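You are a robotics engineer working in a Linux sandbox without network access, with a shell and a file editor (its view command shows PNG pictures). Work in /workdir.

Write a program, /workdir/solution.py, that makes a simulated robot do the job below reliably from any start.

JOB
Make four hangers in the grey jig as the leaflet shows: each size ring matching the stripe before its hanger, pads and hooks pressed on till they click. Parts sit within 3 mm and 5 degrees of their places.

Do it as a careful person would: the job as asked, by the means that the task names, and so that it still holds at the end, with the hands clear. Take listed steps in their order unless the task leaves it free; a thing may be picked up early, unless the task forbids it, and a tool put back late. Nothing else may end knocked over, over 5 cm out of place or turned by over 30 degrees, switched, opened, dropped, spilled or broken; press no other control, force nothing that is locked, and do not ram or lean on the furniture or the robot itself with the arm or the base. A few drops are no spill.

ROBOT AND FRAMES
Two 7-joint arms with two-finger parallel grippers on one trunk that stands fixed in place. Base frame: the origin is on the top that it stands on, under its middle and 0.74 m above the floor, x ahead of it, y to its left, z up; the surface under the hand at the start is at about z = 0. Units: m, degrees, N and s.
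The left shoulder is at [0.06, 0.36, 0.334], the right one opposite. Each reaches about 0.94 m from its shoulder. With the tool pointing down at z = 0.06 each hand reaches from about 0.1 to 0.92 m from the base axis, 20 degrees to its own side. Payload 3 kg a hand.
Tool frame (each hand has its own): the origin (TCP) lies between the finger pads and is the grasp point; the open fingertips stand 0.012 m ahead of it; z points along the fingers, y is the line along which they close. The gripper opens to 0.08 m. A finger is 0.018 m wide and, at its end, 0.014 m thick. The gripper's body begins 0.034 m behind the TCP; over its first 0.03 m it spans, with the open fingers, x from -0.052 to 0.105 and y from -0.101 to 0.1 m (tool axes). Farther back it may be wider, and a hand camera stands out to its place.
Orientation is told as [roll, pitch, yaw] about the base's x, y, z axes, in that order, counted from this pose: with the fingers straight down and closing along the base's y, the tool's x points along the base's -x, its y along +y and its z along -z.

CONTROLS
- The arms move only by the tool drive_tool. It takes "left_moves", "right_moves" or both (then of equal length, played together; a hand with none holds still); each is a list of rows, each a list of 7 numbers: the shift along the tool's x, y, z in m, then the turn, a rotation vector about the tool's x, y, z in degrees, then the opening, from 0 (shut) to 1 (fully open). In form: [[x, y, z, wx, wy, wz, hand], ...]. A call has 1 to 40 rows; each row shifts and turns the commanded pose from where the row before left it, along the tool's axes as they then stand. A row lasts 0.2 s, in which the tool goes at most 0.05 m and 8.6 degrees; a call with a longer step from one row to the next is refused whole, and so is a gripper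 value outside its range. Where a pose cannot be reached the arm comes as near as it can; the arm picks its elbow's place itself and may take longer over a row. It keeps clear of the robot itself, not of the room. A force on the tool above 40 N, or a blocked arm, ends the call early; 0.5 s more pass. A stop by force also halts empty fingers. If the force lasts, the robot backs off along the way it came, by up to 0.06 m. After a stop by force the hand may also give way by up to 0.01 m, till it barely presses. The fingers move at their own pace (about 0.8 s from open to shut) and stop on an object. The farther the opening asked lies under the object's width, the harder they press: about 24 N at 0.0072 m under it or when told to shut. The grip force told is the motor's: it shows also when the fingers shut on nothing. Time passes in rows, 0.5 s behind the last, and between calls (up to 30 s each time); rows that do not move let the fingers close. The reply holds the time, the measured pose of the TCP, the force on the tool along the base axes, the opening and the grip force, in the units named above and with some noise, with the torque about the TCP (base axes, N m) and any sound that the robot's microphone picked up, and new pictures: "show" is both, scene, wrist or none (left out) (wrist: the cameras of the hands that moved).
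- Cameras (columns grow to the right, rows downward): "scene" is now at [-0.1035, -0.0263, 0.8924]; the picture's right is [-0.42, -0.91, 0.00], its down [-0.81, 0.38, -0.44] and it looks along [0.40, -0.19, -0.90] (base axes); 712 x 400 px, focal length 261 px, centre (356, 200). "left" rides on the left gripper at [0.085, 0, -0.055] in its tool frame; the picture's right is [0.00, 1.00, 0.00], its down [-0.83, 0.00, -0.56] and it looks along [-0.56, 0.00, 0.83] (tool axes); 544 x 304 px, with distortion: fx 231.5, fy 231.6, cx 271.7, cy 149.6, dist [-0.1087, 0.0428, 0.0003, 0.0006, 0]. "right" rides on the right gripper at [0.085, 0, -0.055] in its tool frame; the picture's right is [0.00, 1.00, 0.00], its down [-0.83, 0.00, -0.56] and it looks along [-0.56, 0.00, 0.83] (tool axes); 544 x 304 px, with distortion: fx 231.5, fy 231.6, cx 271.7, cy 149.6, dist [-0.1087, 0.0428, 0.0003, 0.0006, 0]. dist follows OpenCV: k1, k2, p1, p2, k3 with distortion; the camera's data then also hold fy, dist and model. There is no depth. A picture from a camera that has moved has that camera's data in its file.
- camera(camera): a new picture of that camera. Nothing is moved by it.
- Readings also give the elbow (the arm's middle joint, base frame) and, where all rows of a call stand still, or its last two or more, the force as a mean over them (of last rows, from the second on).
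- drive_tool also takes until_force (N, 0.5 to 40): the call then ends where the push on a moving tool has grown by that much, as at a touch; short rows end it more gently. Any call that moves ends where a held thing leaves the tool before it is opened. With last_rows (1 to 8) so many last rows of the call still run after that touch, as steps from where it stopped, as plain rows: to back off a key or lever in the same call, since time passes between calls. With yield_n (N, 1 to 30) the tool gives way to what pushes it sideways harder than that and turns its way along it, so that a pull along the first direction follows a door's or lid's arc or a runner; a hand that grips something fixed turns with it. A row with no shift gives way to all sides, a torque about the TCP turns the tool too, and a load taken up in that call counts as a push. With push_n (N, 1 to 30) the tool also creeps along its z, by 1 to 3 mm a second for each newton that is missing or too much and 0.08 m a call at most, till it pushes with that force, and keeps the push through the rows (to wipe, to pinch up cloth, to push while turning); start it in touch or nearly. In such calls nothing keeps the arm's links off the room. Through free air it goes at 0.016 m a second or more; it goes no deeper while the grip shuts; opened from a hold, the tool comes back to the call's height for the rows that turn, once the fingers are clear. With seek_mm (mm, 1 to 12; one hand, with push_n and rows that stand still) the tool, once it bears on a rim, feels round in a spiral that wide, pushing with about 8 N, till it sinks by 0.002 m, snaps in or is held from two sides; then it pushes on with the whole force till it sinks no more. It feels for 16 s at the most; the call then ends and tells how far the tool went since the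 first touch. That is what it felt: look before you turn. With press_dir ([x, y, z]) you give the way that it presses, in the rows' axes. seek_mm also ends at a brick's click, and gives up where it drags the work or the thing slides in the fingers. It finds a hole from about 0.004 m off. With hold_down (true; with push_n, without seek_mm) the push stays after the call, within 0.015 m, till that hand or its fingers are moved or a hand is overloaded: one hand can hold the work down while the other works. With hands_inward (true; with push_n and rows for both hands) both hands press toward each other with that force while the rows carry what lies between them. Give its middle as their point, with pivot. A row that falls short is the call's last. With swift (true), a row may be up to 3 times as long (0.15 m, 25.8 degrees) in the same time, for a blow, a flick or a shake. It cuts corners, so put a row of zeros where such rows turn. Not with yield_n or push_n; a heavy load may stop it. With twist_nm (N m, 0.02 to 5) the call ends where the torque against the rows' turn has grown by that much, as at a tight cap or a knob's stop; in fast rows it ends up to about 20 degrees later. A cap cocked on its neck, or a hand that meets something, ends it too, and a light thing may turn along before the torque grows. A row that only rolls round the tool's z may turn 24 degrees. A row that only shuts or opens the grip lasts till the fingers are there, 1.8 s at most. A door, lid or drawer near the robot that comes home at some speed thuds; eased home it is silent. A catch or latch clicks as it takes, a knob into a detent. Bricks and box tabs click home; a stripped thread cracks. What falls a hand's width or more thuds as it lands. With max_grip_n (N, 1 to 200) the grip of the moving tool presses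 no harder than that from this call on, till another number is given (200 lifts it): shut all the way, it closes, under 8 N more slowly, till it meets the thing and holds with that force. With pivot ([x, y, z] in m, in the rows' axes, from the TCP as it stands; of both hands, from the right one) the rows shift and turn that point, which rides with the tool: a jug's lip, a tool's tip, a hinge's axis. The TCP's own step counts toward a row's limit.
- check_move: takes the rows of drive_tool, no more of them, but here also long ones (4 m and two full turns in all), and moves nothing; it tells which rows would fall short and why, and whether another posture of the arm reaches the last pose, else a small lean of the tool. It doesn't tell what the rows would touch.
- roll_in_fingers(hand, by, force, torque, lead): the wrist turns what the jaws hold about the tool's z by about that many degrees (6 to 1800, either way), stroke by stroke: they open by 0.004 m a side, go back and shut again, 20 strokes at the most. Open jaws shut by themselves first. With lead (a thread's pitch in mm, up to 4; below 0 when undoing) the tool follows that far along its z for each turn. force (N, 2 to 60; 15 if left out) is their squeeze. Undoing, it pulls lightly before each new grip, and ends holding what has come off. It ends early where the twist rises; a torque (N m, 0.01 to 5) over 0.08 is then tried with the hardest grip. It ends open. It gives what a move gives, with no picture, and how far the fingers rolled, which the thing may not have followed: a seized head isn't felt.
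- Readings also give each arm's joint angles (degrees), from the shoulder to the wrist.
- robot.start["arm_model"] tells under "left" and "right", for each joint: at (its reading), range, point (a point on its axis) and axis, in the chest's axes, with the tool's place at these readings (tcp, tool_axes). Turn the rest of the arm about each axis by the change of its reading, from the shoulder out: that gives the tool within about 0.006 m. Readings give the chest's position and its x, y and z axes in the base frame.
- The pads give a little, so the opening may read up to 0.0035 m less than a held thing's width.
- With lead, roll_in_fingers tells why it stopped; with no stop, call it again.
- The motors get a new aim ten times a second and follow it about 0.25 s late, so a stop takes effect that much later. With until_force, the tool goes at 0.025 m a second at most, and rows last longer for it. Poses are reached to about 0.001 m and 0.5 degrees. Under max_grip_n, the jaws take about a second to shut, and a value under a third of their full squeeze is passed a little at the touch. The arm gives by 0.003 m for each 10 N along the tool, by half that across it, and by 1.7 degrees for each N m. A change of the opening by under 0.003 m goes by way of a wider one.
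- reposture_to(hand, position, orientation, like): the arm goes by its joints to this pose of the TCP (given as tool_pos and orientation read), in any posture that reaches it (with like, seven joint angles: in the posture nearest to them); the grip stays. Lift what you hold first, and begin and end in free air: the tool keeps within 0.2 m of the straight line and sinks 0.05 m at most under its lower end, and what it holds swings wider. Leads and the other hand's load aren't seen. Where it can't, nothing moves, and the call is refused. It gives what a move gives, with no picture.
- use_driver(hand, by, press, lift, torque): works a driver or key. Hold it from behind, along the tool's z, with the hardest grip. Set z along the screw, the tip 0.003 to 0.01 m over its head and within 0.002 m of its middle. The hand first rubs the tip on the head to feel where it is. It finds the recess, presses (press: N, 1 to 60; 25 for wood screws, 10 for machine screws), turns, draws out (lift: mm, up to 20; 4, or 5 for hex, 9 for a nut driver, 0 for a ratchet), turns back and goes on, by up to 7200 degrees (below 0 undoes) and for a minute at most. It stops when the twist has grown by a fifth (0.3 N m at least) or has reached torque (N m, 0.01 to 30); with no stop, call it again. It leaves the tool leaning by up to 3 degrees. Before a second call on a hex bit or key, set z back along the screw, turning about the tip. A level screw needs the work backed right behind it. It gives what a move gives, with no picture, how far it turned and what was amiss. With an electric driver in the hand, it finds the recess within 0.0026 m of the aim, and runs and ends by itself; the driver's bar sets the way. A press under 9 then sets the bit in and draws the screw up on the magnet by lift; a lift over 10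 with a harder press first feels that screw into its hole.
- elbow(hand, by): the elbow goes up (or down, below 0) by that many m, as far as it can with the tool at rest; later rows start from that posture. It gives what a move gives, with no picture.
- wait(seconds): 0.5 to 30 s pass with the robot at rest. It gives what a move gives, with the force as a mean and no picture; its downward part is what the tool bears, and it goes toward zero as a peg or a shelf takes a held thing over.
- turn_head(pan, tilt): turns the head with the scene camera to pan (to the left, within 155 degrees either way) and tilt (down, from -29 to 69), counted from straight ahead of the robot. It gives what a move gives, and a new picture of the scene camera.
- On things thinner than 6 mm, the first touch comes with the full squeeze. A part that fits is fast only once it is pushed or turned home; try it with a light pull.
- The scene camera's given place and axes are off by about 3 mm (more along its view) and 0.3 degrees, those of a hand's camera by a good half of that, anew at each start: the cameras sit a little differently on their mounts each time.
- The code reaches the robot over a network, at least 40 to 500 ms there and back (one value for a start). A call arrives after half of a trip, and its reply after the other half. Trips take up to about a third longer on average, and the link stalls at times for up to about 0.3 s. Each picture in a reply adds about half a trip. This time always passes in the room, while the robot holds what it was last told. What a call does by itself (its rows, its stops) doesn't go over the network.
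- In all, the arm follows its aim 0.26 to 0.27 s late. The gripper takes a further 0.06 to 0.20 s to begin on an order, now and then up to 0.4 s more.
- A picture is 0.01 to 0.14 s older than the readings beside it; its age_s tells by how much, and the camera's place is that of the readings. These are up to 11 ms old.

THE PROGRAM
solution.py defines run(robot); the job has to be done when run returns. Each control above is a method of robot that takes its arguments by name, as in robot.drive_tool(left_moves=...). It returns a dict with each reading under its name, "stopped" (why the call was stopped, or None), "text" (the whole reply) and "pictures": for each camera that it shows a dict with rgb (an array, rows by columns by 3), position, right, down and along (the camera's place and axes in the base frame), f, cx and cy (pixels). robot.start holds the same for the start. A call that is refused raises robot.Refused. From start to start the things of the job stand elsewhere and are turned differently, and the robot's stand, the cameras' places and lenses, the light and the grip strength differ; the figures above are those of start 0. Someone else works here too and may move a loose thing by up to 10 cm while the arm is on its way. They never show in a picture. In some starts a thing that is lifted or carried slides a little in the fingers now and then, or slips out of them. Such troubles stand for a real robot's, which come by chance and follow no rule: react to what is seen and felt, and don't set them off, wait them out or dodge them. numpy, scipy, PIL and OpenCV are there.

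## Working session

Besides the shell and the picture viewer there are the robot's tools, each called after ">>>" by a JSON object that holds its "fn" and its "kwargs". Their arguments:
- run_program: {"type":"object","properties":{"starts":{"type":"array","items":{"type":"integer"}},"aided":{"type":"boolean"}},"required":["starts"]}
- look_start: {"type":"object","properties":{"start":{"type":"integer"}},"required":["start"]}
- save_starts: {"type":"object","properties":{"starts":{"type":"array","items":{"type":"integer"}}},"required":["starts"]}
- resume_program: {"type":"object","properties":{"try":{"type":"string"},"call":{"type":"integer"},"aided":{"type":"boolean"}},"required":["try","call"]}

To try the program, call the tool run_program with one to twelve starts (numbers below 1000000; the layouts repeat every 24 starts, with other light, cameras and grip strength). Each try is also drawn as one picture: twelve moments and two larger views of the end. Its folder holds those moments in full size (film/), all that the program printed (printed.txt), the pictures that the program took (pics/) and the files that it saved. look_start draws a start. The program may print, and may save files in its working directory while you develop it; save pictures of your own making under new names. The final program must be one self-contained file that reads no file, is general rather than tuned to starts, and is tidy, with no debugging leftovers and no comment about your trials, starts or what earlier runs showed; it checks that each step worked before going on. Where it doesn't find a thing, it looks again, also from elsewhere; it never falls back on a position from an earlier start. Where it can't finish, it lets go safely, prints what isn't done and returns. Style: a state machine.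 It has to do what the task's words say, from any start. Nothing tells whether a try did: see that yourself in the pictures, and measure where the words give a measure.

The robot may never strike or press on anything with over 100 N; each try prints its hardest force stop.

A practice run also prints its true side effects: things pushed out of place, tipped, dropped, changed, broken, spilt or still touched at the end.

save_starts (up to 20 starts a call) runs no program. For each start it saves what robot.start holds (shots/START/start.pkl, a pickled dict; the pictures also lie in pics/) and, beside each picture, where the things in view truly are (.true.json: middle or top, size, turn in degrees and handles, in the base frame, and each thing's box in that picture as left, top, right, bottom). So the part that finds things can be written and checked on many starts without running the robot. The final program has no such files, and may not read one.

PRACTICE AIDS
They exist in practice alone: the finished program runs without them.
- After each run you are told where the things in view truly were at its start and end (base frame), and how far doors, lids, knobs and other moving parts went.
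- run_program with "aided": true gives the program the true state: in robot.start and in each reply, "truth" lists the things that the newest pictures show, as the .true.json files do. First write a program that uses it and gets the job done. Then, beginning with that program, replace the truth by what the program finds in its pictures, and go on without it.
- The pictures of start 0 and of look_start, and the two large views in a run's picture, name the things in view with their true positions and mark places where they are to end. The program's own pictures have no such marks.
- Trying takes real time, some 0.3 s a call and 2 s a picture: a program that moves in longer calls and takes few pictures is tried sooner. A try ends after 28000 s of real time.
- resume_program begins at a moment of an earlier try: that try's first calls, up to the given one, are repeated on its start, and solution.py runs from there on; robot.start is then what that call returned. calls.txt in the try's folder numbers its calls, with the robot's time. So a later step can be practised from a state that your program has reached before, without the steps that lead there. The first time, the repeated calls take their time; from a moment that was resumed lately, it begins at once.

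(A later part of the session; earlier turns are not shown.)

```bash
cd /workdir && cat src/d_kin.py src/f_world.py
```

```text
# ------------------------------------------------------------------------------------------------ arm kinematics

UPPER_ARM, ELBOW_OFFSET, FOREARM, WRIST_OFFSET, HAND_LENGTH = 0.316, 0.0825, 0.384, 0.088, 0.207
JOINT_FRAMES = [pose(), pose(axes=turn(X, -90)), pose((0, -UPPER_ARM, 0), turn(X, 90)),
                pose((ELBOW_OFFSET, 0, 0), turn(X, 90)), pose((-ELBOW_OFFSET, FOREARM, 0), turn(X, -90)),
                pose(axes=turn(X, 90)), pose((WRIST_OFFSET, 0, 0), turn(X, 90))]

# Balls that cover the links: joint frame (7 is the tool's), x, y, z, radius.
BALLS = np.array(
    [(0, 0, -0.07, 0, 0.06), (1, 0, 0, 0.07, 0.06), (1, 0, 0, 0, 0.06), (1, 0, -0.07, 0.04, 0.058),
     (1, 0, -0.14, 0, 0.06), (2, 0, 0, -0.1, 0.06), (2, 0.03, 0.04, -0.04, 0.055), (3, 0, 0, -0.055, 0.056),
     (3, 0, 0, 0.055, 0.056), (3, -0.06, 0.06, 0.02, 0.058),
     (4, 0, 0, -0.26, 0.058), (4, 0, 0.02, -0.2, 0.055), (4, 0, 0.075, -0.14, 0.036), (4, 0, 0.085, -0.08, 0.038),
     (4, 0, 0.075, 0, 0.055), (5, 0, 0, 0, 0.055), (5, 0.088, 0.03, 0, 0.054), (5, 0.088, -0.03, 0, 0.05),
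     (7, 0, 0, -0.13, 0.048), (7, 0, 0.07, -0.13, 0.03), (7, 0, -0.07, -0.13, 0.03), (7, 0.092, 0, -0.068, 0.023),
     (7, -0.038, 0, -0.066, 0.026)]
    + [(7, 0, y, z, 0.03) for y in np.linspace(-0.082, 0.082, 6) for z in (-0.057, -0.098)]
    + [(7, 0, y, -0.006, 0.022) for y in np.linspace(-0.045, 0.045, 5)])
UPPER_BALLS, FOREARM_BALLS, OUTER_BALLS, HAND_BALLS = slice(0, 6), slice(10, 14), slice(13, None), slice(19, None)
LINK_BALLS, MOVING_BALLS = slice(5, 19), slice(5, None)


def about_z(angles):
    frames = np.tile(np.eye(4), (len(angles), 1, 1))
    frames[:, 0, 0] = frames[:, 1, 1] = np.cos(angles)
    frames[:, 1, 0] = np.sin(angles)
    frames[:, 0, 1] = -np.sin(angles)
    return frames


def ball_gap(a, b):
    """The least gap between two sets of balls (..., n, 4)."""
    apart = norm(a[..., :, None, :3] - b[..., None, :, :3]) - a[..., :, None, 3] - b[..., None, :, 3]
    return apart.min((-1, -2))


class Kinematics:
    """Forward and inverse kinematics of one arm, in the degrees of its joint readings."""

    def __init__(self, side, start):
        model = start["arm_model"][side]
        mirror = -1 if side == "left" else 1
        self.shoulder = np.add(model["point"][0], start["chest position"])
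        self.low, self.high = np.array(model["range"], float).T
        self.sign = np.array([mirror, 1, mirror, -1, mirror, -1, mirror])
        self.zero = np.array([0, 0, 0, 0, 0, 180, 180])

    def frames(self, joints):
        """The seven joint frames and the tool's frame for each row of joint angles."""
        angles = np.radians(np.atleast_2d(joints) * self.sign + self.zero)
        frames = [pose(self.shoulder)]
        for joint, angle in zip(JOINT_FRAMES, angles.T):
            frames.append(frames[-1] @ joint @ about_z(angle))
        return np.stack(frames[1:] + [frames[-1] @ pose((0, 0, HAND_LENGTH))], axis=1)

    def tool(self, joints):
        return self.frames(joints)[0, 7]

    def balls(self, joints, table=BALLS):
        frames = self.frames(joints)[:, table[:, 0].astype(int)]
        centres = np.einsum("nkij,kj->nki", frames[..., :3, :3], table[:, 1:4]) + frames[..., :3, 3]
        return np.concatenate([centres, np.broadcast_to(table[:, 4:], centres.shape[:2] + (1,))], axis=2)

    def slack(self, joints):
        return np.minimum(joints - self.low, self.high - joints)

    def postures(self, tool):
        """The postures with an untwisted upper arm that reach a tool frame, at small steps of the last joint."""
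        last = np.radians(np.arange(self.low[6], self.high[6], 2.0) * self.sign[6] + self.zero[6])
        wrist = tool @ pose((0, 0, -HAND_LENGTH)) @ about_z(-last) @ inverse(JOINT_FRAMES[6])
        back = np.einsum("nji,nj->ni", wrist[:, :3, :3], self.shoulder - wrist[:, :3, 3])
        upper, fore = np.hypot(UPPER_ARM, ELBOW_OFFSET), np.hypot(FOREARM, ELBOW_OFFSET)
        found = []
        with np.errstate(invalid="ignore", divide="ignore"):
            inner = np.arccos((upper ** 2 + fore ** 2 - norm(back) ** 2) / (2 * upper * fore))
            q4 = inner - np.pi - np.arctan(ELBOW_OFFSET / UPPER_ARM) - np.arctan(ELBOW_OFFSET / FOREARM)
            side = ELBOW_OFFSET * (1 - np.cos(q4)) - UPPER_ARM * np.sin(q4)
            along = ELBOW_OFFSET * np.sin(q4) - UPPER_ARM * np.cos(q4) - FOREARM
            twist = np.arcsin(back[:, 2] / side)
            for q5 in (twist, np.pi - twist):
                q6 = np.arctan2(along, side * np.cos(q5)) - np.arctan2(back[:, 1], back[:, 0])
                lower = (JOINT_FRAMES[3] @ about_z(q4) @ JOINT_FRAMES[4] @ about_z(q5) @ JOINT_FRAMES[5] @ about_z(q6))
                axes = wrist[:, :3, :3] @ lower[:, :3, :3].transpose(0, 2, 1)
                for way in (1, -1):
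                    q1 = np.arctan2(way * axes[:, 1, 2], way * axes[:, 0, 2])
                    q3 = np.arctan2(way * axes[:, 2, 1], -way * axes[:, 2, 0])
                    found.append(np.column_stack([q1, way * np.arccos(axes[:, 2, 2]), q3, q4, q5, q6, last]))
        joints = (np.degrees(np.vstack(found)) - self.zero) * self.sign
        joints = joints[np.isfinite(joints).all(1)]
        joints = (joints - self.low) % 360 + self.low
        return joints[(self.slack(joints).min(1) > 0) & (abs(joints[:, 2]) < 90)]

    def follow(self, joints, goals):
        """The postures through which the least joint motion leads along straight lines through tool frames."""
        path = [joints]
        for goal in goals:
            start = self.tool(path[-1])
            shift, rotation = goal[:3, 3] - start[:3, 3], spin_of(goal[:3, :3] @ start[:3, :3].T)
            count = int(max(norm(shift) / 0.02, norm(rotation) / 0.1)) + 1
            for part in list(np.arange(1, count + 1) / count) + [1.0]:
                aim = pose(start[:3, 3] + part * shift, spin(part * rotation) @ start[:3, :3])
                path.append(self.step_toward(path[-1], aim))
            if norm(self.tool(path[-1])[:3, 3] - goal[:3, 3]) > 0.001:
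                return None

    def step_toward(self, joints, aim):
        frames = self.frames(joints)[0]
        axes, here = frames[:7, :3, 2], frames[7]
        jacobian = np.hstack([np.cross(axes, here[:3, 3] - frames[:7, :3, 3]), axes]).T
        error = np.concatenate([aim[:3, 3] - here[:3, 3], spin_of(aim[:3, :3] @ here[:3, :3].T)])
        change = jacobian.T @ np.linalg.solve(jacobian @ jacobian.T + 1e-5 * np.eye(6), error)
        return joints + np.degrees(change) * self.sign


# ------------------------------------------------------------------------------------------ the model of the room

KIT = {("body", ""): 4, ("pad", ""): 8, ("hook", ""): 4, **{("ring", colour): 1 for colour in HUES}}


class World:
    """All that the robot has to keep clear of."""

    def __init__(self, shoulders):
        self.mounts = [Thing("post", POST, pose(), 0.003)]
        self.mounts += [Thing("column", COLUMN, pose((x, y, 0)), SELF_ROOM + 0.014) for x, y, _ in shoulders]
        self.table = Thing("table", TABLE, pose(), 0.001)
        self.jig = None
        self.room, self.boards, self.parts = [], [], []

    def set_jig(self, frame):
        self.jig = Thing("jig", JIG, frame, 0.001)
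        self.room = [Thing("leaflet", LEAFLET, frame, 0.008), Thing("boxes", BOXES, frame, 0.0015),
                     Thing("clothes", CLOTHES, frame, 0.003)]
        self.room += [Thing("wall", shape, frame, 0.01) for shape in (WALLS, SHELF, RAIL)]

    @property
    def supports(self):
        return [self.table] + self.boards + ([self.jig] if self.jig else [])

    def missing(self, name):
        """How many such parts of the kit have not been found."""
        return KIT[name] - sum(part.name == name for part in self.parts)

    def without(self, *parts):
        world = copy.copy(self)
        world.parts = [part for part in self.parts if part not in parts]
        return world

    def things(self, *left_out):
        return [thing for thing in self.mounts + self.supports + self.room + self.parts if thing not in left_out]

    def near(self, point, reach, *left_out):
        distances = {thing: thing.distance(point) for thing in self.things(*left_out)}
        return sorted((thing for thing in distances if distances[thing] < reach), key=distances.get)

    def screens(self, point, *left_out):
        """The things that may hide a place from a camera."""
        return [thing for thing in self.near(point, 0.16, *left_out)
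                if thing.kind not in ("table", "wall", "clothes", "leaflet")]

    def gaps(self, balls, *left_out):
        """For each row of balls, the least gap to a thing."""
        flat = balls.reshape(-1, 4)
        gaps = np.full(len(flat), 0.05)
        for thing in self.things(*left_out):
            local = to_local(thing.frame, flat[:, :3])
            radii = flat[:, 3] + SELF_ROOM * (thing.kind == "column")
            close = (abs(local - thing.shape.middle) - thing.shape.half).max(1) - radii < gaps
            if close.any():
                gaps[close] = np.minimum(gaps[close], thing.shape.distance(local[close]) - radii[close])
        return gaps.reshape(balls.shape[:-1]).min(-1)

    def overhang(self, points, far_side=True):
        """How far points lie outside the free part of the table top; negative within it."""
        flat = to_local(self.jig.frame, points)[..., :2]
        return np.maximum(TABLE_SPAN[0] - flat, flat - TABLE_SPAN[1] - (not far_side, 0)).max(-1)

    def floor(self, points):
        """The heights of the supports under points."""
        above, below = 100 * Z, points * (1, 1, 0)
        return 100 * (1 - np.min([thing.shape.entry(to_local(thing.frame, above), to_local(thing.frame, below))[0]
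                                  for thing in self.supports], axis=0))

    def free_spots(self, part, count=3):
        """Level places with the most room round them, not far from a part."""
        xs, ys = (np.arange(low + 0.07, high - 0.07, 0.02) for low, high in TABLE_SPAN.T)
        spots = to_world(self.jig.frame, [(x, y, 0) for x in xs for y in ys])
        spots[:, 2] = self.floor(spots)
        level = spots[:, 2] < 0.01
        for offset in lathe([(14, 0), (28, 0), (part.shape.radius / MM + 12, 0)], 10):
            level &= abs(self.floor(spots + offset) - spots[:, 2]) < MM
        spots = spots[level]
        rooms = [thing.distance(spots + 0.015 * Z) / (0.13 if thing.top[2] > 0.035 else 0.06)
                 for thing in self.things(part, *self.supports)]
        rooms += [mount.distance(spots + 0.1 * Z) / 0.25 for mount in self.mounts if mount.kind == "column"]
        costs = norm(spots - part.middle) - np.minimum(np.min(rooms, axis=0), 1)
        chosen = []
        for spot in spots[np.argsort(costs)]:
            if len(chosen) < count and all(norm(spot - other) > 0.15 for other in chosen):
                chosen.append(spot)
        return chosen
```

```bash
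cd /workdir && cat src/m_arm.py src/n_plan.py
```

```text
# -------------------------------------------------------------------------------------------------------- arms

FULL_OPENING = 0.08
TRAVEL_GAP = 0.012
PARKED = np.array([-60.0, -40, 0, 150, 0, 70, -45])


class Trouble(Exception):
    """A step that did not go as planned."""


class Arm:
    """One arm with its gripper and camera: it plans its own postures and paths and carries them out."""

    def __init__(self, robot, side, kinematics, world):
        self.robot, self.side, self.kinematics, self.world = robot, side, kinematics, world
        self.lens = Lens()
        self.other = None
        self.held, self.hold = None, None
        self.opening = FULL_OPENING
        self.way_back, self.barred, self.clicks = [], [], 0
        self.read(robot.start)

    def read(self, reply):
        axes = Rotation.from_euler("xyz", reply[f"{self.side}_orientation"], degrees=True).as_matrix() @ DOWN
        self.tool = pose(reply[f"{self.side}_tool_pos"], axes)
        self.joints = np.array(reply[f"{self.side}_joint angles"], float)
        self.width = reply[f"{self.side}_width"]
        self.clicks += "snap" in reply.get("heard", "")
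        return reply

    def look(self):
        """Takes a picture. The camera's pose tells the tool's more exactly than the readings do."""
        view = View(self.robot.camera(camera=self.side)["pictures"][self.side], self.lens)
        self.tool = view.told @ inverse(CAMERA_MOUNT)
        view.blockers.append(hand_at(self.tool, self.width, with_palm=False))
        return view

    # Planning.

    def ball_table(self, part, hold):
        if part is None:
            return BALLS
        balls = PART_BALLS[part.kind]
        return np.vstack([BALLS, np.column_stack([np.full(len(balls), 7), to_world(hold, balls[:, :3]), balls[:, 3]])])

    def gaps(self, postures, which, part=None, hold=None, beside=None):
        """The room that each posture leaves, with a part in the hand and the other arm in a given posture."""
        balls = self.kinematics.balls(postures, self.ball_table(part, hold))
        other = self.other.kinematics.balls(PARKED if beside is None else beside)
        return np.minimum.reduce([self.world.gaps(balls[:, which], part), ball_gap(balls, other) - 2 * SELF_ROOM,
                                  ball_gap(balls[:, UPPER_BALLS], balls[:, OUTER_BALLS]) - SELF_ROOM,
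                                  ball_gap(balls[:, FOREARM_BALLS], balls[:, HAND_BALLS]) + TRAVEL_GAP])

    def strain(self, postures):
        """A cost that grows near the joints' limits, with a low elbow and with a twisted forearm."""
        limits = (12 / np.maximum(self.kinematics.slack(postures), 0.1)).sum(-1)
        return limits + ((postures[..., [1, 2, 4]] / (70, 90, 80)) ** 2).sum(-1)

    def way_out(self, frames, near, part=None, hold=None):
        """The cost of straight moves through the tool frames, and the posture at the last, which lies in free air."""
        postures = self.kinematics.postures(frames[0])
        costs = self.strain(postures) + abs(postures - near).max(1) / 120
        order = np.argsort(costs)[:60:2]
        if not len(order):
            return np.inf, None
        for index in order[self.gaps(postures[order], LINK_BALLS) > TRAVEL_GAP][:9:3]:
            path = self.kinematics.follow(postures[index], frames[1:])
            if (path is not None and self.kinematics.slack(path).min() > 2
                    and all(abs(path[-1] - barred).max() > 12 for barred in self.barred)
                    and self.gaps(path, LINK_BALLS).min() > TRAVEL_GAP
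                    and self.gaps(path[-1], MOVING_BALLS, part, hold)[0] > TRAVEL_GAP + 0.002):
                return costs[index] + self.strain(path).max() - self.strain(path[0]), path[-1]
        return np.inf, None

    def is_free(self, start, goal, over_table):
        path = np.linspace(start, goal, int(abs(goal - start).max() / 2.5) + 2)
        places = self.kinematics.frames(path)[:, 7, :3, 3]
        if over_table:
            overhang = self.world.overhang(places)
            if overhang.max() > max(overhang[0], overhang[-1], -0.04) + 0.005:
                return False
        gaps = self.gaps(path, MOVING_BALLS, self.held, self.hold, self.other.joints)
        return (gaps >= np.minimum(TRAVEL_GAP, gaps[0] - 0.002 + 0.1 * norm(places - places[0]))).all()

    def waypoints(self, goal, extra):
        """Postures above both ends of a journey, above its middle, drawn in toward the shoulder, and some at random."""
        ends = [self.joints, goal]
        tools = [self.kinematics.tool(end) for end in ends]
        halfway = self.kinematics.tool(np.mean(ends, 0))
        middle = pose((tools[0][:3, 3] + tools[1][:3, 3]) / 2, halfway[:3, :3])
        starts = list(zip(ends, tools)) + [(np.mean(ends, 0), middle), (np.mean(ends, 0), halfway)]
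        paths = [self.kinematics.follow(joints, [shifted(tool, by)]) for joints, tool in starts
                 for by in (0.05 * Z, 0.12 * Z, 0.05 * (Z - X), 0.12 * (Z - X), -0.1 * X, -0.2 * X)]
        found = [path[-1] for path in paths if path is not None]
        found += [np.r_[end[0] + end[2], PARKED[1:6], end[6]] for end in ends] + [PARKED]
        random = np.random.default_rng(0)
        found += list(random.choice(np.array(found), extra) + random.normal(size=(extra, 7)) * (20, 15, 10, 20, 20, 20, 40))
        found = np.array([joints for joints in found if self.kinematics.slack(joints).min() > 2])
        return found[self.gaps(found, MOVING_BALLS, self.held, self.hold, self.other.joints) > TRAVEL_GAP]

    def route(self, goal, over_table=False, extra=0):
        if self.is_free(self.joints, goal, over_table):
            return [goal]
        nodes = np.vstack([self.joints, goal, self.waypoints(goal, extra)])
        effort = 50 + abs(nodes[:, None] - nodes).max(2) + 0.2 * abs(nodes[:, None] - nodes).sum(2)
        queue, reached = [(0, 0, [0])], set()
        while queue:
            _, spent, trail = heapq.heappop(queue)
            last = trail[-1]
            if last in reached or len(trail) > 1 and not self.is_free(nodes[trail[-2]], nodes[last], over_table):
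                continue
            if last == 1:
                return list(nodes[trail[1:]])
            reached.add(last)
            for node in set(range(len(nodes))) - reached:
                total = spent + effort[last, node]
                heapq.heappush(queue, (total + effort[node, 1] * (node != 1), total, trail + [node]))
        return None

    # Moving.

    def bar(self, posture, why):
        """Keeps later plans away from a posture that turned out to be of no use."""
        self.barred.append(posture)
        return Trouble(f"the {self.side} arm {why}")

    def travel(self, goal):
        """Goes to a posture through free air. A held part stays above the table where that is possible."""
        if abs(goal - self.joints).max() < 0.3:
            return
        route = (self.held and self.route(goal, over_table=True)) or self.route(goal) or self.route(goal, extra=120)
        if not (route and all(self.swing(posture) for posture in route)):
            raise self.bar(goal, "has no free path")

    def swing(self, goal, splits=3):
        """A move by the joints, halved where the robot would not take it whole. Returns whether it got there."""
        tools = self.kinematics.frames(np.linspace(self.joints, goal, 20))[:, 7]
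        places, ups = tools[:, :3, 3], tools[:, 2, :3]
        wide = (norm(places - np.linspace(places[0], places[-1], 20)).max() > 0.17
                or places[:, 2].min() < places[[0, -1], 2].min() - 0.04
                or self.held and norm(ups - np.linspace(ups[0], ups[-1], 20)).max() > 0.15)
        if not (wide and splits):
            angles = Rotation.from_matrix(tools[-1, :3, :3] @ DOWN).as_euler("xyz", degrees=True)
            with suppress(self.robot.Refused):
                reply = self.read(self.robot.reposture_to(hand=self.side, position=places[-1].tolist(),
                                                          orientation=angles.tolist(), like=goal.tolist()))
                if reply["stopped"]:
                    raise Trouble(reply["stopped"])
                return True
        return splits > 0 and self.swing((self.joints + goal) / 2, splits - 1) and self.swing(goal, splits - 1)

    def park(self):
        if abs(self.joints - PARKED).max() > 5:
            self.travel(PARKED)

    def rows(self, frames, step):
        rows, here = [], self.tool
        for frame in frames:
            shift, rotation = frame[:3, 3] - here[:3, 3], spin_of(inverse(here) @ frame)
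            count = min(int(max(norm(shift) / step, np.degrees(norm(rotation)) / 8)) + 1, 40 // len(frames))
            for k in range(count):
                axes = here[:3, :3] @ spin(rotation * k / count)
                rows.append([*(shift @ axes / count), *(np.degrees(rotation) / count), self.opening / FULL_OPENING])
            here = frame
        return np.array(rows).tolist()

    def drive(self, rows, **options):
        try:
            return self.read(self.robot.drive_tool(**{f"{self.side}_moves": rows}, **options))
        except self.robot.Refused as refusal:
            raise Trouble(f"a move of the {self.side} hand was refused: {refusal}") from refusal

    def can_glide(self, frames):
        return "every row is in reach" in self.robot.check_move(**{f"{self.side}_moves": self.rows(frames, 0.03)})

    def glide(self, frames, step=0.03):
        """Straight moves through free air."""
        reply = self.drive(self.rows(frames, step))
        if reply["stopped"] or norm(self.tool[:3, 3] - frames[-1][:3, 3]) > 0.015:
            raise Trouble(reply["stopped"] or f"the {self.side} hand fell short")

    def withdraw(self):
        """Goes back out to free air the way that the hand came in."""
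        frames, self.way_back = [frame for frame in self.way_back if frame[2, 3] > self.tool[2, 3] + MM], []
        if frames:
            self.glide(frames, 0.02)

    def feel(self, frames, force, step=0.005):
        """Slow straight moves that end at a touch."""
        return self.drive(self.rows(frames, step), until_force=force)

    def ease_to(self, frame):
        """A slow straight move on which nothing is meant to be touched."""
        self.feel([frame], 4)
        if norm(self.tool[:3, 3] - frame[:3, 3]) > 0.005:
            raise Trouble(f"the {self.side} hand met something")

    def stay(self, count=1, **options):
        return self.drive([[0, 0, 0, 0, 0, 0, self.opening / FULL_OPENING]] * count, **options)

    def set_fingers(self, opening):
        self.opening = min(opening, FULL_OPENING)
        return self.stay()

    def aim(self, target, distance, unlike=(), yaws=range(0, 360, 30), pitches=(0, 17, 34, 55), hidden_by=()):
        """The cost and posture of the best view of a target from another side than the given views."""
        best = (np.inf, None)
        options = []
        marks = target + 0.008 * np.vstack([X, -X, Y, -Y, Z])
        for yaw, pitch in itertools.product(yaws, pitches):
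            tool = pose(target, tool_axes(yaw, pitch)) @ pose(-to_world(CAMERA_MOUNT, distance * Z))
            eye = (tool @ CAMERA_MOUNT)[:3, 3]
            apart = min([angle_between(eye - target, view.eye - target) for view in unlike], default=90)
            hidden = np.any([thing.hides(eye, marks) for thing in hidden_by], axis=0).mean()
            cost = max(0, 45 - apart) / 5 + 20 * hidden + max(0, 30 - angle_between(eye - target, Z)) / 20
            options.append((cost, norm(spin_of(inverse(self.tool) @ tool)), tool))
        for cost, turning, tool in sorted(options, key=lambda option: option[0] + option[1] / 3):
            if cost + turning / 3 + 2 > best[0]:
                break
            effort, posture = self.way_out([tool], self.joints)
            best = min(best, (cost + effort, posture), key=lambda option: option[0])
        return best

    def view(self, target, distances, **wishes):
        """Takes a picture of a target from a good place, if there is one: a list of one view or none."""
        for _ in range(3):
            best = (np.inf, None)
            for distance in distances:
                if best[0] > 8:
                    best = min(best, self.aim(target, distance, **wishes), key=lambda option: option[0])
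            if best[1] is None:
                break
            with suppress(Trouble):
                self.travel(best[1])
                return [self.look()]
        return []


# ------------------------------------------------------------------------------------------------ grasp planning

PITCHES = (0, -12, 12, -24, 24, -35, 35, 44, 52)
STEEPEST = 56
CARRY_HEIGHT = 0.085
EASY_APPROACH = 1.7
ROUGH_POINTS = {"pad": (0, 0, 0.009), "ring": (0, 0, 0.006), "hook": (0, 0, 0.05)}
TURNS_IN_SEAT = {"body": (0, 180), "pad": (0, 180), "ring": range(0, 360, 30), "hook": (0,)}


@dataclass(eq=False)
class Seat:
    """The place of one part: in the jig, or on the body in another seat."""
    label: str
    name: tuple
    place: np.ndarray
    under: "Seat" = None
    part: Thing = None

    @property
    def frame(self):
        return self.under.part.frame @ self.place if self.under else self.place


@dataclass
class Grasp:
    """The frames of tool and part, the point gripped and the part's width there. A rough grasp may turn the part."""
    cost: float
    tool: np.ndarray
    frame: np.ndarray
    point: np.ndarray
    width: float
    rough: bool

    @property
    def hold(self):
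        return inverse(self.tool) @ self.frame

    @property
    def slant(self):
        return angle_between(-self.tool[:3, 2], self.frame[:3, 2])

    @property
    def can_seat(self):
        return self.slant < STEEPEST and not self.rough


@dataclass
class Approach:
    """Tool frames from a contact out to free air, the opening of the empty hand, and the posture at the outer end."""
    cost: float
    frames: list
    opening: float
    posture: np.ndarray
    seat: Seat = None


def grips(part):
    """Where a part can be gripped, in its own frame: cost, point, closing line, width, and whether only roughly."""
    level_lines = [turn(Z, angle)[:, 0] @ part.frame[:3, :3] for angle in range(0, 180, 15)]
    diameters = list(unit(np.cross(Z, level_lines))) if abs(part.tilt - 90) > 30 else []
    if abs(part.tilt - 90) < 85:
        diameters += [turn(Z, angle) @ unit(np.cross(Z, part.frame[2, :3])) for angle in (0, -10, 10)]
    found = {"body": [(0, 55, Y, 12), (3, 76, X, 8)],
             "pad": [(0, 11, Y, 20.6), (1, 11, X, 40), (2, 9, Z, 18)],
             "ring": [(0, 6, line, 22) for line in diameters] + [(2, 6, Z, 12)],
             "hook": [(0, 61, Y, 5.4), (1, 67, Y, 5.4)] + [(2, 12, line, 15.6) for line in diameters]}[part.kind]
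    for cost, height, line, width in found:
        yield cost, height * MM * Z, line, width * MM, False
    if part.kind != "body":
        point = 0.063 * Z if part.kind == "hook" and part.tilt < 60 else np.array(ROUGH_POINTS[part.kind])
        between = part.shape.points[norm(part.shape.points - point) < 0.026]
        for line in level_lines:
            yield 5, point, line, 2 * abs((between - point) @ line).max(), True


def grasps(part):
    """Ways to take a part, the best first. The fingertips stay above its foot, both as it lies and when set upright."""
    found = []
    corners = to_world(part.frame, part.shape.corners)
    sides_up = [part.frame] + [part.frame @ pose(2 * part.shape.middle, turn(X, 180))] * (part.kind == "ring")
    for (cost, point, line, width, rough), side in itertools.product(grips(part), (1, -1)):
        point, line = to_world(part.frame, point), side * part.frame[:3, :3] @ line
        if abs(line[2]) > 0.7:
            continue
        ahead = unit(np.cross(line, -Z))
        straight = np.column_stack([ahead, line, np.cross(ahead, line)])
        inward = -part.frame[:3, 2] @ straight
        for pitch in PITCHES + (np.degrees(np.arctan(inward[0] / (inward[2] + 1e-9))),) * (2 < part.tilt < 178):
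            axes = straight @ turn(Y, pitch)
            frame = min(sides_up, key=lambda option: option[:3, 2] @ axes[:, 2])
            lean, slant = angle_between(-axes[:, 2], Z), angle_between(-axes[:, 2], frame[:3, 2])
            place = point.copy()
            for up in [Z] + [frame[:3, 2]] * (slant < STEEPEST and not rough):
                tips = place @ up + (FINGERTIP @ axes.T @ up).min()
                place += up * max(0, (corners @ up).min() + 1.5 * MM - tips)
            if lean < STEEPEST:
                price = cost + (lean / 40) ** 2 + (min(slant, STEEPEST) / 35) ** 2
                found.append(Grasp(price, pose(place, axes), frame, point, width, rough))
    return sorted(found, key=lambda grasp: grasp.cost)


def eased(grasp, things):
    """The grasp, shifted within the finger pads as little as gives the hand room; or None."""
    ahead = unit(grasp.tool[:3, 0] * (1, 1, 0))
    shifts = np.array([aside * ahead + lift * Z for aside in (0, -2.5, 2.5, -5, 5, -8, 8) for lift in (0, 2, 4.5, 7)]) * MM
    across, _, deep = to_local(grasp.tool, grasp.point - shifts).T
    costs = norm(shifts) / 0.005 + 400 * (np.maximum(deep - 0.009, 0) + np.maximum(abs(across) - 0.006, 0))
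    usable = (abs(across) < 0.0085) & (deep < 0.0115)
    points = to_world(grasp.tool, hand_at(grasp.tool, grasp.width + 0.005).shape.corners)
    for thing in things:
        if usable.any():
            usable[usable] = thing.distance(points + shifts[usable, None]).min(1) > thing.margin
    while usable.any():
        index = np.where(usable, costs, np.inf).argmin()
        hand = hand_at(shifted(grasp.tool, shifts[index]), grasp.width + 0.005)
        lack = next((lack for lack in (thing.margin - hand.gap(thing) for thing in things) if lack > 0), None)
        if lack is None:
            return replace(grasp, cost=grasp.cost + costs[index], tool=hand.frame)
        usable &= norm(shifts - shifts[index]) > 2 * lack
    return None


def passes(mover, frames, things, touching=False):
    """Whether a thing that rides on the tool keeps clear of others. One that starts in touch must only come no nearer."""
    places = [place for a, b in zip(frames, frames[1:])
              for place in np.linspace(a[:3, 3], b[:3, 3], int(norm(b[:3, 3] - a[:3, 3]) / 0.012) + 2)]
    for thing in things:
        least, safe_till = None, -1
        for place in places:
            gone = norm(place - places[0])
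            if gone > safe_till:
                gap = replace(mover, frame=shifted(mover.frame, place - places[0])).gap(thing)
                if least is None:
                    least = min(gap - 1.5 * MM, thing.margin) if touching else thing.margin
                if gap < least:
                    return False
                safe_till = gone + 0.7 * (gap - least)
    return True


def hover_above(arm, world, part, there, hold, frame, way):
    """The lowest tool frame above another from which the hand can travel, with the part or leaving it there."""
    balls = arm.ball_table(part, hold)[HAND_BALLS]
    lowest = max(CARRY_HEIGHT - replace(part, frame=frame @ hold).bottom, 0.005)
    for rise in (0, 0.015, 0.035, 0.06, 0.09, 0.12):
        hover = shifted(frame, (lowest + rise) * way / way[2])
        centres = to_world(hover, balls[:, 1:4])
        beside_part = (there.distance(centres) - balls[:, 4])[:len(BALLS[HAND_BALLS])]
        if min(world.gaps(np.column_stack([centres, balls[:, 4]]), part), beside_part.min()) > TRAVEL_GAP + 0.004:
            return hover
    return None


def approach(arm, world, part, grasp, tool, near, seat=None):
    """A way between free air and a tool frame, both for the empty hand and for the hand with the part; or None."""
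    there = replace(part, frame=tool @ grasp.hold, margin=MM)
    things = world.near(tool[:3, 3], 0.2, part)
    if not (len(arm.kinematics.postures(tool)) and passes(hand_at(tool, grasp.width + 0.005), [tool, tool], things + [there])):
        return None
    up, back = unit(Z - tool[:3, 1] * tool[2, 1]), -tool[:3, 2]
    ways = [(seat.frame[:3, 2], Z)] if seat else [(up, Z)] + [(back, Z), (back, back)] * (angle_between(up, back) > 5)
    for first, then in ways:
        frames = [tool, shifted(tool, 0.035 * first)]
        frames.append(hover_above(arm, world, part, there, grasp.hold, frames[1], then))
        if frames[2] is None or not passes(there, frames, [t for t in things if not (seat and t.gap(there) < MM)], True):
            continue
        effort, posture = arm.way_out(frames, near, part, grasp.hold)
        for cost, play in ((0, 0.008), (0.7, 0.0045), (1, 0.019), (2, 0.0025)) if posture is not None else ():
            opening = grasp.width + 2 * play
            if opening < FULL_OPENING and passes(hand_at(tool, opening), frames, things + [there]):
                return Approach(cost + effort / 3, frames, opening, posture, seat)
    return None


def seat_goals(part, grasp, seats):
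    """Tool frames, with their cost and seat, that put a held part into one of the seats."""
    return [(0.1 * rank, seat.frame @ pose(axes=turn(Z, yaw)) @ inverse(grasp.hold), seat)
            for rank, seat in enumerate(seats) for yaw in TURNS_IN_SEAT[part.kind] if grasp.can_seat]


def spot_goals(part, grasp, spots):
    """Tool frames, with their cost, that set a held part down on one of the spots, as near to upright as may be."""
    found = []
    steady = not grasp.rough or part.tilt < 10
    for stance in [grasp.hold[:3, :3].T] * (grasp.slant < STEEPEST) + [tool_axes(0, pitch) for pitch in (0, -33, -36, 25, 50)]:
        held = replace(part, frame=pose(axes=stance) @ grasp.hold)
        height = -min(held.bottom, hand_at(pose(axes=stance), grasp.width + 0.016, False).bottom - 1.2 * MM)
        fall = height + held.bottom
        if part.kind in ("pad", "ring"):
            cost = held.tilt / 20 + 3 * (held.tilt > 30)
        else:
            cost = held.tilt / 4 if steady and held.tilt < 10 and fall < MM else 9 + (1 - abs(held.frame[2, 1])) * 20
        tools = about_z(np.radians(range(0, 360, 45))) @ pose(height * Z - held.middle * (X + Y), stance)
        found += [(cost + fall / 0.004 + rank / 2, tool, None) for rank, spot in enumerate(spots) for tool in pose(spot) @ tools]
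    return found


def plan_picking(arm, world, part, grasp):
    """The eased grasp and its approach, or None."""
    grasp = eased(grasp, world.near(grasp.point, 0.2, part))
    picking = grasp and approach(arm, world, part, grasp, grasp.tool, arm.joints)
    return picking and (grasp, picking)


def can_take_again(arm, world, part):
    """Whether a part that is set down so can then be taken in a way that suits its seat."""
    part = settled(part, world)
    suited = [grasp for grasp in grasps(part) if grasp.slant < 46 and not grasp.rough][:2]
    return any(plan_picking(hand, world, part, grasp) for grasp in suited for hand in (arm, arm.other))


def plan_placing(arm, world, part, grasp, goals, near, limit=np.inf):
    """The cheapest approach that brings a held part to one of the goals; or None."""
    here = arm.kinematics.tool(near)
    options = [(cost + norm(spin_of(inverse(here) @ tool)) / 5, tool, seat) for cost, tool, seat in goals]
    best = None
    for cost, tool, seat in sorted(options, key=lambda option: option[0])[:32]:
        if cost + EASY_APPROACH > limit:
            break
        placing = approach(arm, world, part, grasp, tool, near, seat)
        if placing and cost + placing.cost < limit:
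            if not seat and not can_take_again(arm, world.without(part), replace(part, frame=tool @ grasp.hold)):
                cost += 8
            if cost + placing.cost < limit:
                best = replace(placing, cost=cost + placing.cost)
                limit = best.cost
    return best


def plan_transfer(arms, world, part, goals_for):
    """The arm, the grasp and the two approaches that bring a part to one of its goals most easily; or None."""
    best, limit, patience = None, 40, 12
    options = [(grasp.cost + min((goal[0] for goal in goals_for(grasp)), default=np.inf), grasp) for grasp in grasps(part)]
    for least, planned in sorted(options, key=lambda option: option[0]):
        for rank, arm in enumerate(arms):
            taken = patience > 0 and least + rank + 2 * EASY_APPROACH < limit and plan_picking(arm, world, part, planned)
            if taken:
                grasp, picking = taken
                spent = grasp.cost + rank + picking.cost
                placing = plan_placing(arm, world, part, grasp, goals_for(grasp), picking.posture, limit - spent)
                patience -= 1 if best else 0.3
                if placing:
                    best, limit = (arm, grasp, picking, placing), spent + placing.cost
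    return best


def in_the_way(arms, world, part, goals_for):
    """The loose parts that hinder a transfer: a list for its start and one for its end."""
    loose = [other for other in world.parts if not other.fitted and other is not part]
    plan = plan_transfer(arms, world.without(*loose), part, goals_for)
    if not plan:
        return [], []
    _, grasp, *ways = plan
    return [[other for other in loose
             if not (passes(hand_at(way.frames[0], way.opening), way.frames, [other])
                     and passes(replace(part, frame=way.frames[0] @ grasp.hold), way.frames, [other], True))]
            for way in ways]
```

```bash
cd /workdir && cat src/z_job.py dev/main.py dev/rec.py
```

```text
# ------------------------------------------------------------------------------------------------------- the job

@dataclass
class Fitting:
    """How a kind of part goes into its seat: how deep, the force of a touch, and the pushes to try till it clicks."""
    depth: float
    touch: float
    presses: tuple = ()


FITTINGS = {"body": Fitting(0.011, 5), "pad": Fitting(0.015, 4, (15, 24)),
            "ring": Fitting(0.024, 3), "hook": Fitting(0.012, 3, (15, 24))}
SURVEY_PLACES = ((-0.13, 0.1), (0.09, 0.1), (0.09, 0.3), (0.09, 0.5), (-0.13, 0.5), (-0.13, 0.3))
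MOST_SETBACKS, MOST_SEARCHES = 60, 3


def leaflet_seats(jig, colours):
    """All seats in the leaflet's order: bodies, pads, rings, hooks. Hanger 1 is the farthest."""
    bodies = [Seat(f"body of hanger {number}", ("body", ""), jig @ slot) for number, slot in enumerate(JIG_SLOTS[::-1], 1)]
    steps = [[(body, ("pad", ""), place) for body in bodies for place in PAD_SEATS],
             [(body, ("ring", colour), RING_SEAT) for body, colour in zip(bodies, colours[::-1])],
             [(body, ("hook", ""), HOOK_SEAT) for body in bodies]]
    return bodies + [Seat(body.label.replace("body", name[0]), name, place, body) for step in steps for body, name, place in step]


class Job:
    """The state machine. Each state is a method that returns the next state; a Trouble leads to the state recover."""

    def __init__(self, robot):
        self.robot = robot
        models = {side: Kinematics(side, robot.start) for side in ("left", "right")}
        self.world = World([model.shoulder for model in models.values()])
        self.arms = [Arm(robot, side, model, self.world) for side, model in models.items()]
        self.arms[0].other, self.arms[1].other = self.arms[::-1]
        self.seats, self.setbacks, self.tried_grasps, self.searches = [], [], [], 0
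        self.part = self.arm = self.grasp = self.picking = self.placing = None

    def run(self, state):
        while state:
            try:
                state = state()
            except Trouble as trouble:
                print(f"Setback in {state.__name__}: {trouble}")
                self.setbacks.append(self.part.middle if self.part else np.zeros(3))
                state = self.recover if len(self.setbacks) < MOST_SETBACKS else self.finish

    # What the states share.

    @property
    def due_seats(self):
        """The open seats of the leaflet's first unfinished step."""
        empty = [seat for seat in self.seats if not seat.part]
        return [seat for seat in empty if seat.name[0] == empty[0].name[0]]

    def setbacks_at(self, part):
        return sum(norm(place - part.middle) < 0.02 for place in self.setbacks)

    def arms_for(self, place):
        return sorted(self.arms, key=lambda arm: abs(norm((place - arm.kinematics.shoulder)[:2]) - 0.4))

    def table_views(self):
        """Each arm's pictures of the jig and of its own half of the table; from other sides with each search."""
        views, jig = [], self.world.jig.frame
        for arm, side in zip(self.arms, (1, -1)):
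            arm.other.park()
            for yaw in (-90, -170, -10):
                views += arm.view(to_world(jig, STRIPE_Z * Z), (0.23, 0.3), yaws=side * yaw + np.array([0, -20, 20]),
                                  pitches=(15, 25, 34))
            yaws = side * (np.array([0, -30, 30]) + (0, -70, 70)[self.searches % 3])
            for x, y in SURVEY_PLACES:
                tries = (arm.view(to_world(jig, (x + ahead, side * y, 0)), (0.3,), yaws=yaws, pitches=(34, 45)[:1 + (x < 0)])
                         for ahead in (0, 0.04, 0.08))
                views += next(filter(None, tries), [])
        return views

    def close_view(self, part, views):
        """One more picture of a part, from another side than the given ones."""
        for arm in self.arms_for(part.middle):
            arm.other.park()
            found = arm.view(part.middle, (0.19, 0.23, 0.27), unlike=views, hidden_by=self.world.screens(part.middle, part))
            if found:
                return found
        return []

    def goals(self, make_goals, places):
        """The goals of the chosen part for any grasp. They cost more for a grasp like one that has failed."""
        def goals_for(grasp):
            failures = sum(norm(bad.point - grasp.point) < 0.01 and np.trace(bad.tool[:3, :3].T @ grasp.tool[:3, :3]) > 2.9
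                           for bad in self.tried_grasps)
            return [(cost + 2 * failures, tool, seat) for cost, tool, seat in make_goals(self.part, grasp, places)]
        return goals_for

    def check_hold(self):
        """Makes sure that the part is still in the fingers, and takes note if it has slid there."""
        arm, part = self.arm, self.part
        if arm.width < 0.002:
            raise Trouble(f"the {part.kind} slipped out of the fingers")
        view = arm.look()
        part.frame = arm.tool @ arm.hold
        seen = replace(part)
        fit(seen, [view], reaches=(5, 3, 2, 1.5, 1), shift_mm=(3, 0.2, 3), turn_deg=(0.3, 3, 0.3), axes=arm.tool[:3, :3])
        if norm(seen.middle - part.middle) > 0.002 and edge_support(seen, [view]) > edge_support(part, [view]) + 0.1:
            arm.hold = inverse(arm.tool) @ seen.frame

    def go_in(self, way):
        """From free air to just above a contact."""
        if not self.arm.can_glide(way.frames[1::-1]):
            raise self.arm.bar(way.posture, "cannot reach down")
        self.arm.way_back = way.frames[1:]
        self.arm.ease_to(way.frames[1])

    @property
    def goal(self):
        """The frame that the part is to have at the end of its transfer."""
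        return self.placing.frames[0] @ self.grasp.hold

    # The states.

    def find_station(self):
        pictures = itertools.chain([self.robot.start["pictures"]["scene"]],
                                   (self.robot.turn_head(pan=pan, tilt=62)["pictures"]["scene"] for pan in (0, 40, -40)),
                                   (self.robot.camera(camera=arm.side)["pictures"][arm.side] for arm in self.arms))
        found = next(filter(None, (find_jig([View(picture, Lens())]) for picture in pictures)), None)
        if not found:
            return self.finish
        self.world.set_jig(found[0])
        self.world.room.append(Thing("wall", CLUTTER, found[0]))
        return self.survey

    def survey(self):
        """Measures the jig, the cameras and the boards, and finds the parts."""
        self.arms[0].park()
        views = self.table_views()
        found = find_jig([view for view in views if norm(view.eye - self.world.jig.middle) < 0.25])
        jig = calibrate(found[0], views) if found else None
        if jig is None:
            self.searches += 1
            raise Trouble("the jig's stripes are not clear in the pictures")
        for arm in self.arms:
            balance_colours(jig, [view for view in views if view.lens is arm.lens])
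        self.world.set_jig(jig)
        self.world.boards = find_boards(jig, views)
        self.seats = leaflet_seats(jig, found[1])
        update_parts(self.world, views)
        return self.choose

    def search(self):
        """Looks over the whole table again for parts that are missing."""
        if self.searches >= MOST_SEARCHES:
            return self.finish
        update_parts(self.world, self.table_views())
        self.searches += 1
        return self.choose

    def choose(self):
        """Takes a part for the step that is due. Hooks that lie go first, while there is most room in the jig."""
        if not self.due_seats:
            return self.final_check
        names = {seat.name for seat in self.due_seats}
        parts = [part for part in self.world.parts if part.name in names and not part.fitted and self.setbacks_at(part) < 8]
        if not parts:
            return self.search
        self.part = min(parts, key=lambda part: self.setbacks_at(part) - part.certainty
                        - (part.kind == "hook" and part.tilt > 20))
        return self.inspect

    def inspect(self):
        """Looks closely at the chosen part from two sides, or from more till its pose is clear."""
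        sought, views = self.part, []
        for _ in range(4):
            views += self.close_view(sought, views)
            if len(views) > 1:
                update_parts(self.world, views[-3:], sought.middle)
                near = [part for part in self.world.parts
                        if part.name == sought.name and not part.fitted and norm(part.middle - sought.middle) < 0.025]
                sought = min(near, key=lambda part: norm(part.middle - sought.middle), default=sought)
                if near and sought.certainty > (PERHAPS if sought.kind == "body" else SURE) and (sought.tilt < 5 or len(views) > 2):
                    break
        if len(views) < 2 or sought not in self.world.parts:
            raise Trouble(f"no {sought.kind} is to be seen where it was")
        self.part = sought
        return self.plan

    def plan(self):
        """Straight into a seat if that can be done. Else the part, or what is in its way, first goes to a free spot."""
        arms, world, part = self.arms_for(self.part.middle), self.world, self.part
        to_seat = self.goals(seat_goals, [seat for seat in self.due_seats if seat.name == part.name])
        plan = plan_transfer(arms, world, part, to_seat)
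        hindrances = [] if plan else in_the_way(arms, world, part, to_seat)[1]
        if not plan and not hindrances:
            to_spot = self.goals(spot_goals, world.free_spots(part))
            plan = plan_transfer(arms, world, part, to_spot)
            hindrances = [] if plan else in_the_way(arms, world, part, to_spot)[0]
        if plan:
            self.arm, self.grasp, self.picking, self.placing = plan
            return self.pick
        if hindrances and self.setbacks_at(hindrances[0]) < 4:
            self.setbacks.append(part.middle)
            self.part = hindrances[0]
            return self.inspect
        raise Trouble(f"there is no way to take the {part.kind}")

    def pick(self):
        arm, part, grasp = self.arm, self.part, self.grasp
        self.tried_grasps.append(grasp)
        arm.other.park()
        arm.travel(self.picking.posture)
        arm.set_fingers(self.picking.opening)
        self.go_in(self.picking)
        seen = judge(replace(part), [arm.look()], self.world.without(part), level=True)
        if seen.certainty < 0.15 or norm(seen.middle - part.middle) > 0.004:
            raise Trouble(f"the {part.kind} is not where it was")
        arm.ease_to(grasp.tool)
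        arm.set_fingers(0)
        if arm.width < 0.002 or not grasp.rough and abs(arm.width + 0.0005 - grasp.width) > 0.002:
            arm.set_fingers(self.picking.opening)
            raise Trouble(f"the fingers did not close on the {part.kind} as planned")
        error = inverse(arm.tool) @ grasp.tool
        arm.held, arm.hold = part, pose(error[:3, 3] * (X + Z), spin(spin_of(error) * Y)) @ grasp.hold
        return self.carry

    def carry(self):
        self.arm.withdraw()
        self.check_hold()
        self.arm.travel(self.placing.posture)
        self.go_in(self.placing)
        self.check_hold()
        return self.insert if self.placing.seat else self.set_down

    def insert(self):
        """Lowers the part till it touches, feels for the way in if it bears on a rim, and pushes it home."""
        arm, fitting, up = self.arm, FITTINGS[self.part.kind], self.goal[:3, 2]
        clicks = arm.clicks
        for aside in (0, 0.0025, -0.0025):
            home = self.goal @ inverse(arm.hold)
            start = shifted(home, (fitting.depth + 0.004) * up + aside * np.cross(home[:3, 1], up))
            down = (-up @ home[:3, :3]).tolist()
            arm.feel([start], 6)
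            arm.feel([start, shifted(start, -(fitting.depth + 0.006) * up)], fitting.touch, 0.002)
            if (arm.tool - home)[:3, 3] @ up > 0.0025:
                arm.stay(3, seek_mm=4, push_n=10, press_dir=down)
            for force in fitting.presses:
                if arm.clicks == clicks and (arm.tool - home)[:3, 3] @ up < 0.006:
                    arm.stay(8, push_n=force, press_dir=down)
            if arm.clicks > clicks if fitting.presses else (arm.tool - home)[:3, 3] @ up < 0.003:
                self.placing.seat.part, self.part.fitted, self.searches = self.part, True, 0
                return self.release
            arm.glide([shifted(start, 0.01 * up)], 0.005)
            self.check_hold()
        raise Trouble(f"the {self.placing.seat.label} did not go home")

    def set_down(self):
        down = self.goal @ inverse(self.arm.hold)
        self.arm.feel([shifted(down, 0.006 * Z)], 3)
        self.arm.feel([shifted(down, -0.004 * Z)], 2, 0.0008)
        self.setbacks.append(self.grasp.point)
        return self.release

    def release(self):
        arm, part = self.arm, self.part
        part.frame = self.goal if part.fitted else settled(replace(part, frame=arm.tool @ arm.hold), self.world).frame
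        arm.set_fingers(self.placing.opening)
        arm.held = None
        arm.withdraw()
        arm.look()
        return self.choose

    def recover(self):
        """Brings the hand back to free air. What it still holds is set down, to be taken anew."""
        arm, part = self.arm, self.part
        if arm and arm.held and arm.width < 0.002:
            part.frame = settled(replace(part, frame=arm.tool @ arm.hold), self.world).frame
            arm.held = None
        for hand in self.arms:
            hand.withdraw()
        if arm and arm.held:
            goals = spot_goals(part, self.grasp, self.world.free_spots(part))
            self.placing = plan_placing(arm, self.world, part, self.grasp, goals, arm.joints) or self.picking
            return self.carry
        if part in self.world.parts and not part.fitted and self.setbacks_at(part) < 2:
            return self.inspect
        return self.choose if self.seats else self.survey

    def final_check(self):
        return self.finish

    def finish(self):
        """Clears the hands and tells what is not done."""
        for arm in self.arms:
            with suppress(Trouble):
                arm.withdraw()
                arm.park()
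        undone = [seat.label for seat in self.seats if not seat.part] if self.seats else ["the jig was not found"]
        print("Not done: " + ", ".join(undone) if undone else "All four hangers are made.")


def run(robot):
    job = Job(robot)
    job.run(job.find_station)


# ---- dev only
import io, traceback, base64, zlib
np.set_printoptions(precision=4,suppress=True,linewidth=200)
def _named(): 
    G=globals(); d={k:v for k,v in G.items() if isinstance(v,Shape)}; d.update(SHAPES); d.update({k:v for k,v in G.items() if isinstance(v,type) and k in('Thing','Seat','Grasp','Approach','World','Arm','Kinematics','Lens','Job','Shape','Transfer')}); return d
def freeze(job):
    ids={id(v):k for k,v in _named().items()}; ids[id(job.robot)]='robot'
    class P(pickle.Pickler):
        def persistent_id(s,o): return 'view' if isinstance(o,View) else ids.get(id(o))
    b=io.BytesIO(); P(b).dump(job); return zlib.compress(b.getvalue())
def thaw(data,robot):
    N=_named(); N['robot']=robot; N['view']=None
    class U(pickle.Unpickler):
        def persistent_load(s,k): return N[k]
    return U(io.BytesIO(zlib.decompress(data))).load()
def _truth(robot,part):
    T=[t for t in getattr(robot,'truth',None) or [] if t['name'].endswith(part.kind)]
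    if not T: return ''
    t=min(T,key=lambda t:norm(part.middle-t['centre'])); return f"TRUE d{((t['centre']-part.middle)*1000).round(1)} yaw{t['yaw']:.0f} tilt{t['tilt']}"
def _desc(p): return f"{p.colour}{p.kind}{p.middle.round(3)} yaw{heading(p.frame[:,0]):.0f} tilt{p.tilt:.0f} c{p.certainty:.2f}" if p else ''
STATES='find_station survey search choose inspect plan pick carry insert set_down release verify recover final_check finish check_hold'.split()
def _wrap(name):
    f=getattr(Job,name)
    def g(self,*a,**k):
        r=self.robot
        if not hasattr(r,'note'): return f(self,*a,**k)
        r.states.append((r.n,name,freeze(self))); c=_time.process_time()
        try: out=f(self,*a,**k)
        except Trouble as e:
            r.note('TROUBLE',name,e,_desc(self.part),self.part and _truth(r,self.part)); print(f'[{r.n}]',end=' '); raise
        ex=''
        if name=='plan' and out.__name__=='pick':
            ex=f"{self.arm.side} w{self.grasp.width*1000:.0f} open{self.picking.opening*1000:.0f} rough{self.grasp.rough} lean{[round(angle_between(x.frames[0][:3,2],-Z)) for x in(self.picking,self.placing)]} -> {self.placing.seat.label if self.placing.seat else 'STAGE'} {self.goal[:3,3].round(3)}"
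            if not self.placing.seat: print(f'[{r.n}] stage {self.part.kind} t{self.part.tilt:.0f}',end=' ')
        if name in('survey','search'): ex=f"missing {[k for k in KIT if self.world.missing(k)]}"
        r.note(name,'>',getattr(out,'__name__',out),f'cpu{_time.process_time()-c:.1f}',_desc(self.part),_truth(r,self.part) if self.part and name in('inspect','check_hold','release','verify') else '',ex)
        if name=='choose': pickle.dump(r.states,open('states.pkl','wb'))
        return out
    g.__name__=name; setattr(Job,name,g)
for _n in STATES:
    if hasattr(Job,_n): _wrap(_n)
RESUME=None
def run(robot):
    cv2.setNumThreads(1)
    robot=Rec(robot); robot.states=[]
    try:
        if RESUME:
            job=thaw(base64.b64decode(RESUME[1]),robot); robot.n=RESUME[2]+1
            for a in job.arms: a.read(robot.start)
            job.run(getattr(job,RESUME[0]))
        else:
            job=Job(robot); job.run(job.find_station)
    except Exception: print(traceback.format_exc()[-900:])
    pickle.dump(robot.states,open('states.pkl','wb'))
    print('calls',robot.n,'real',round(_time.time()-robot.t0),'cpu',round(_time.process_time()-robot.c0))
MOST_SETBACKS=25
_print=print
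def print(*a,**k):
    if a and isinstance(a[0],str) and a[0].startswith('Setback in '): return _print(a[0][11:].replace('the ','')[:60],end=' ')
    if a and isinstance(a[0],str) and a[0].startswith('Not done'): return _print(a[0].replace(' of hanger ',''))
    _print(*a,**k)


import pickle, time as _time
class Rec:
    """dev only: records pictures with readings"""
    def __init__(s,robot):
        s._r=robot; s.start=robot.start; s.Refused=robot.Refused; s.n=0; s.last=robot.start; s.t0=_time.time(); s.c0=_time.process_time()
        if 'arm_model' not in s.start:
            s.start=dict(robot.wait(seconds=.5)); s.start['pictures']={}
            rng=[[-164,164],[-99,99],[-164,164],[6,174],[-164,164],[-33,179],[-209,119]]
            s.start['arm_model']={h:{'point':[[.06,y,0]],'range':rng} for h,y in(('left',.36),('right',-.36))}
        s.log=open('log.txt','w')
    def __getattr__(s,name):
        f=getattr(s._r,name)
        def call(**k):
            s.n+=1
            try: r=f(**k)
            except s.Refused as e:
                print(s.n,name,'REFUSED',e,file=s.log,flush=True); raise
            if 'left_width' in r: s.last={a:b for a,b in r.items() if a not in('pictures','truth','text')}
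            for c,p in (r.get('pictures') or {}).items():
                d={a:b for a,b in p.items() if a!='rgb'}; d['png']=cv2.imencode('.png',np.asarray(p['rgb']))[1]; d['truth']=r.get('truth'); d['read']=s.last; d['cam']=c
                pickle.dump(d,open(f'p{s.n:04d}.pkl','wb'))
            h=k.get('hand') or k.get('camera') or ('left' if 'left_moves' in k else 'right')
            ex={a:b for a,b in r.items() if not a.startswith(('left_','right_','chest','head ','time','text','stopped','pictures','truth','stops','every')) and 'allow' not in a}
            o={a:b for a,b in k.items() if a not in('left_moves','right_moves','hand','position','orientation','like','camera','press_dir')}
            print(s.n,name[:5],h[0],o or '',*[r.get(a,'') for a in('time_s',h+'_tool_pos',h+'_orientation',h+'_wrist_force',h+'_width')],(r.get('stopped') or '')[:110],ex or '',np.round(r[h+'_joint angles']).astype(int).tolist() if name=='reposture_to' else '',file=s.log,flush=True)
            s.reply=r
            if r.get('pictures'): s.truth=r.get('truth')
            return r
        return call
    def note(s,*a): print('#',*a,file=s.log,flush=True)
```

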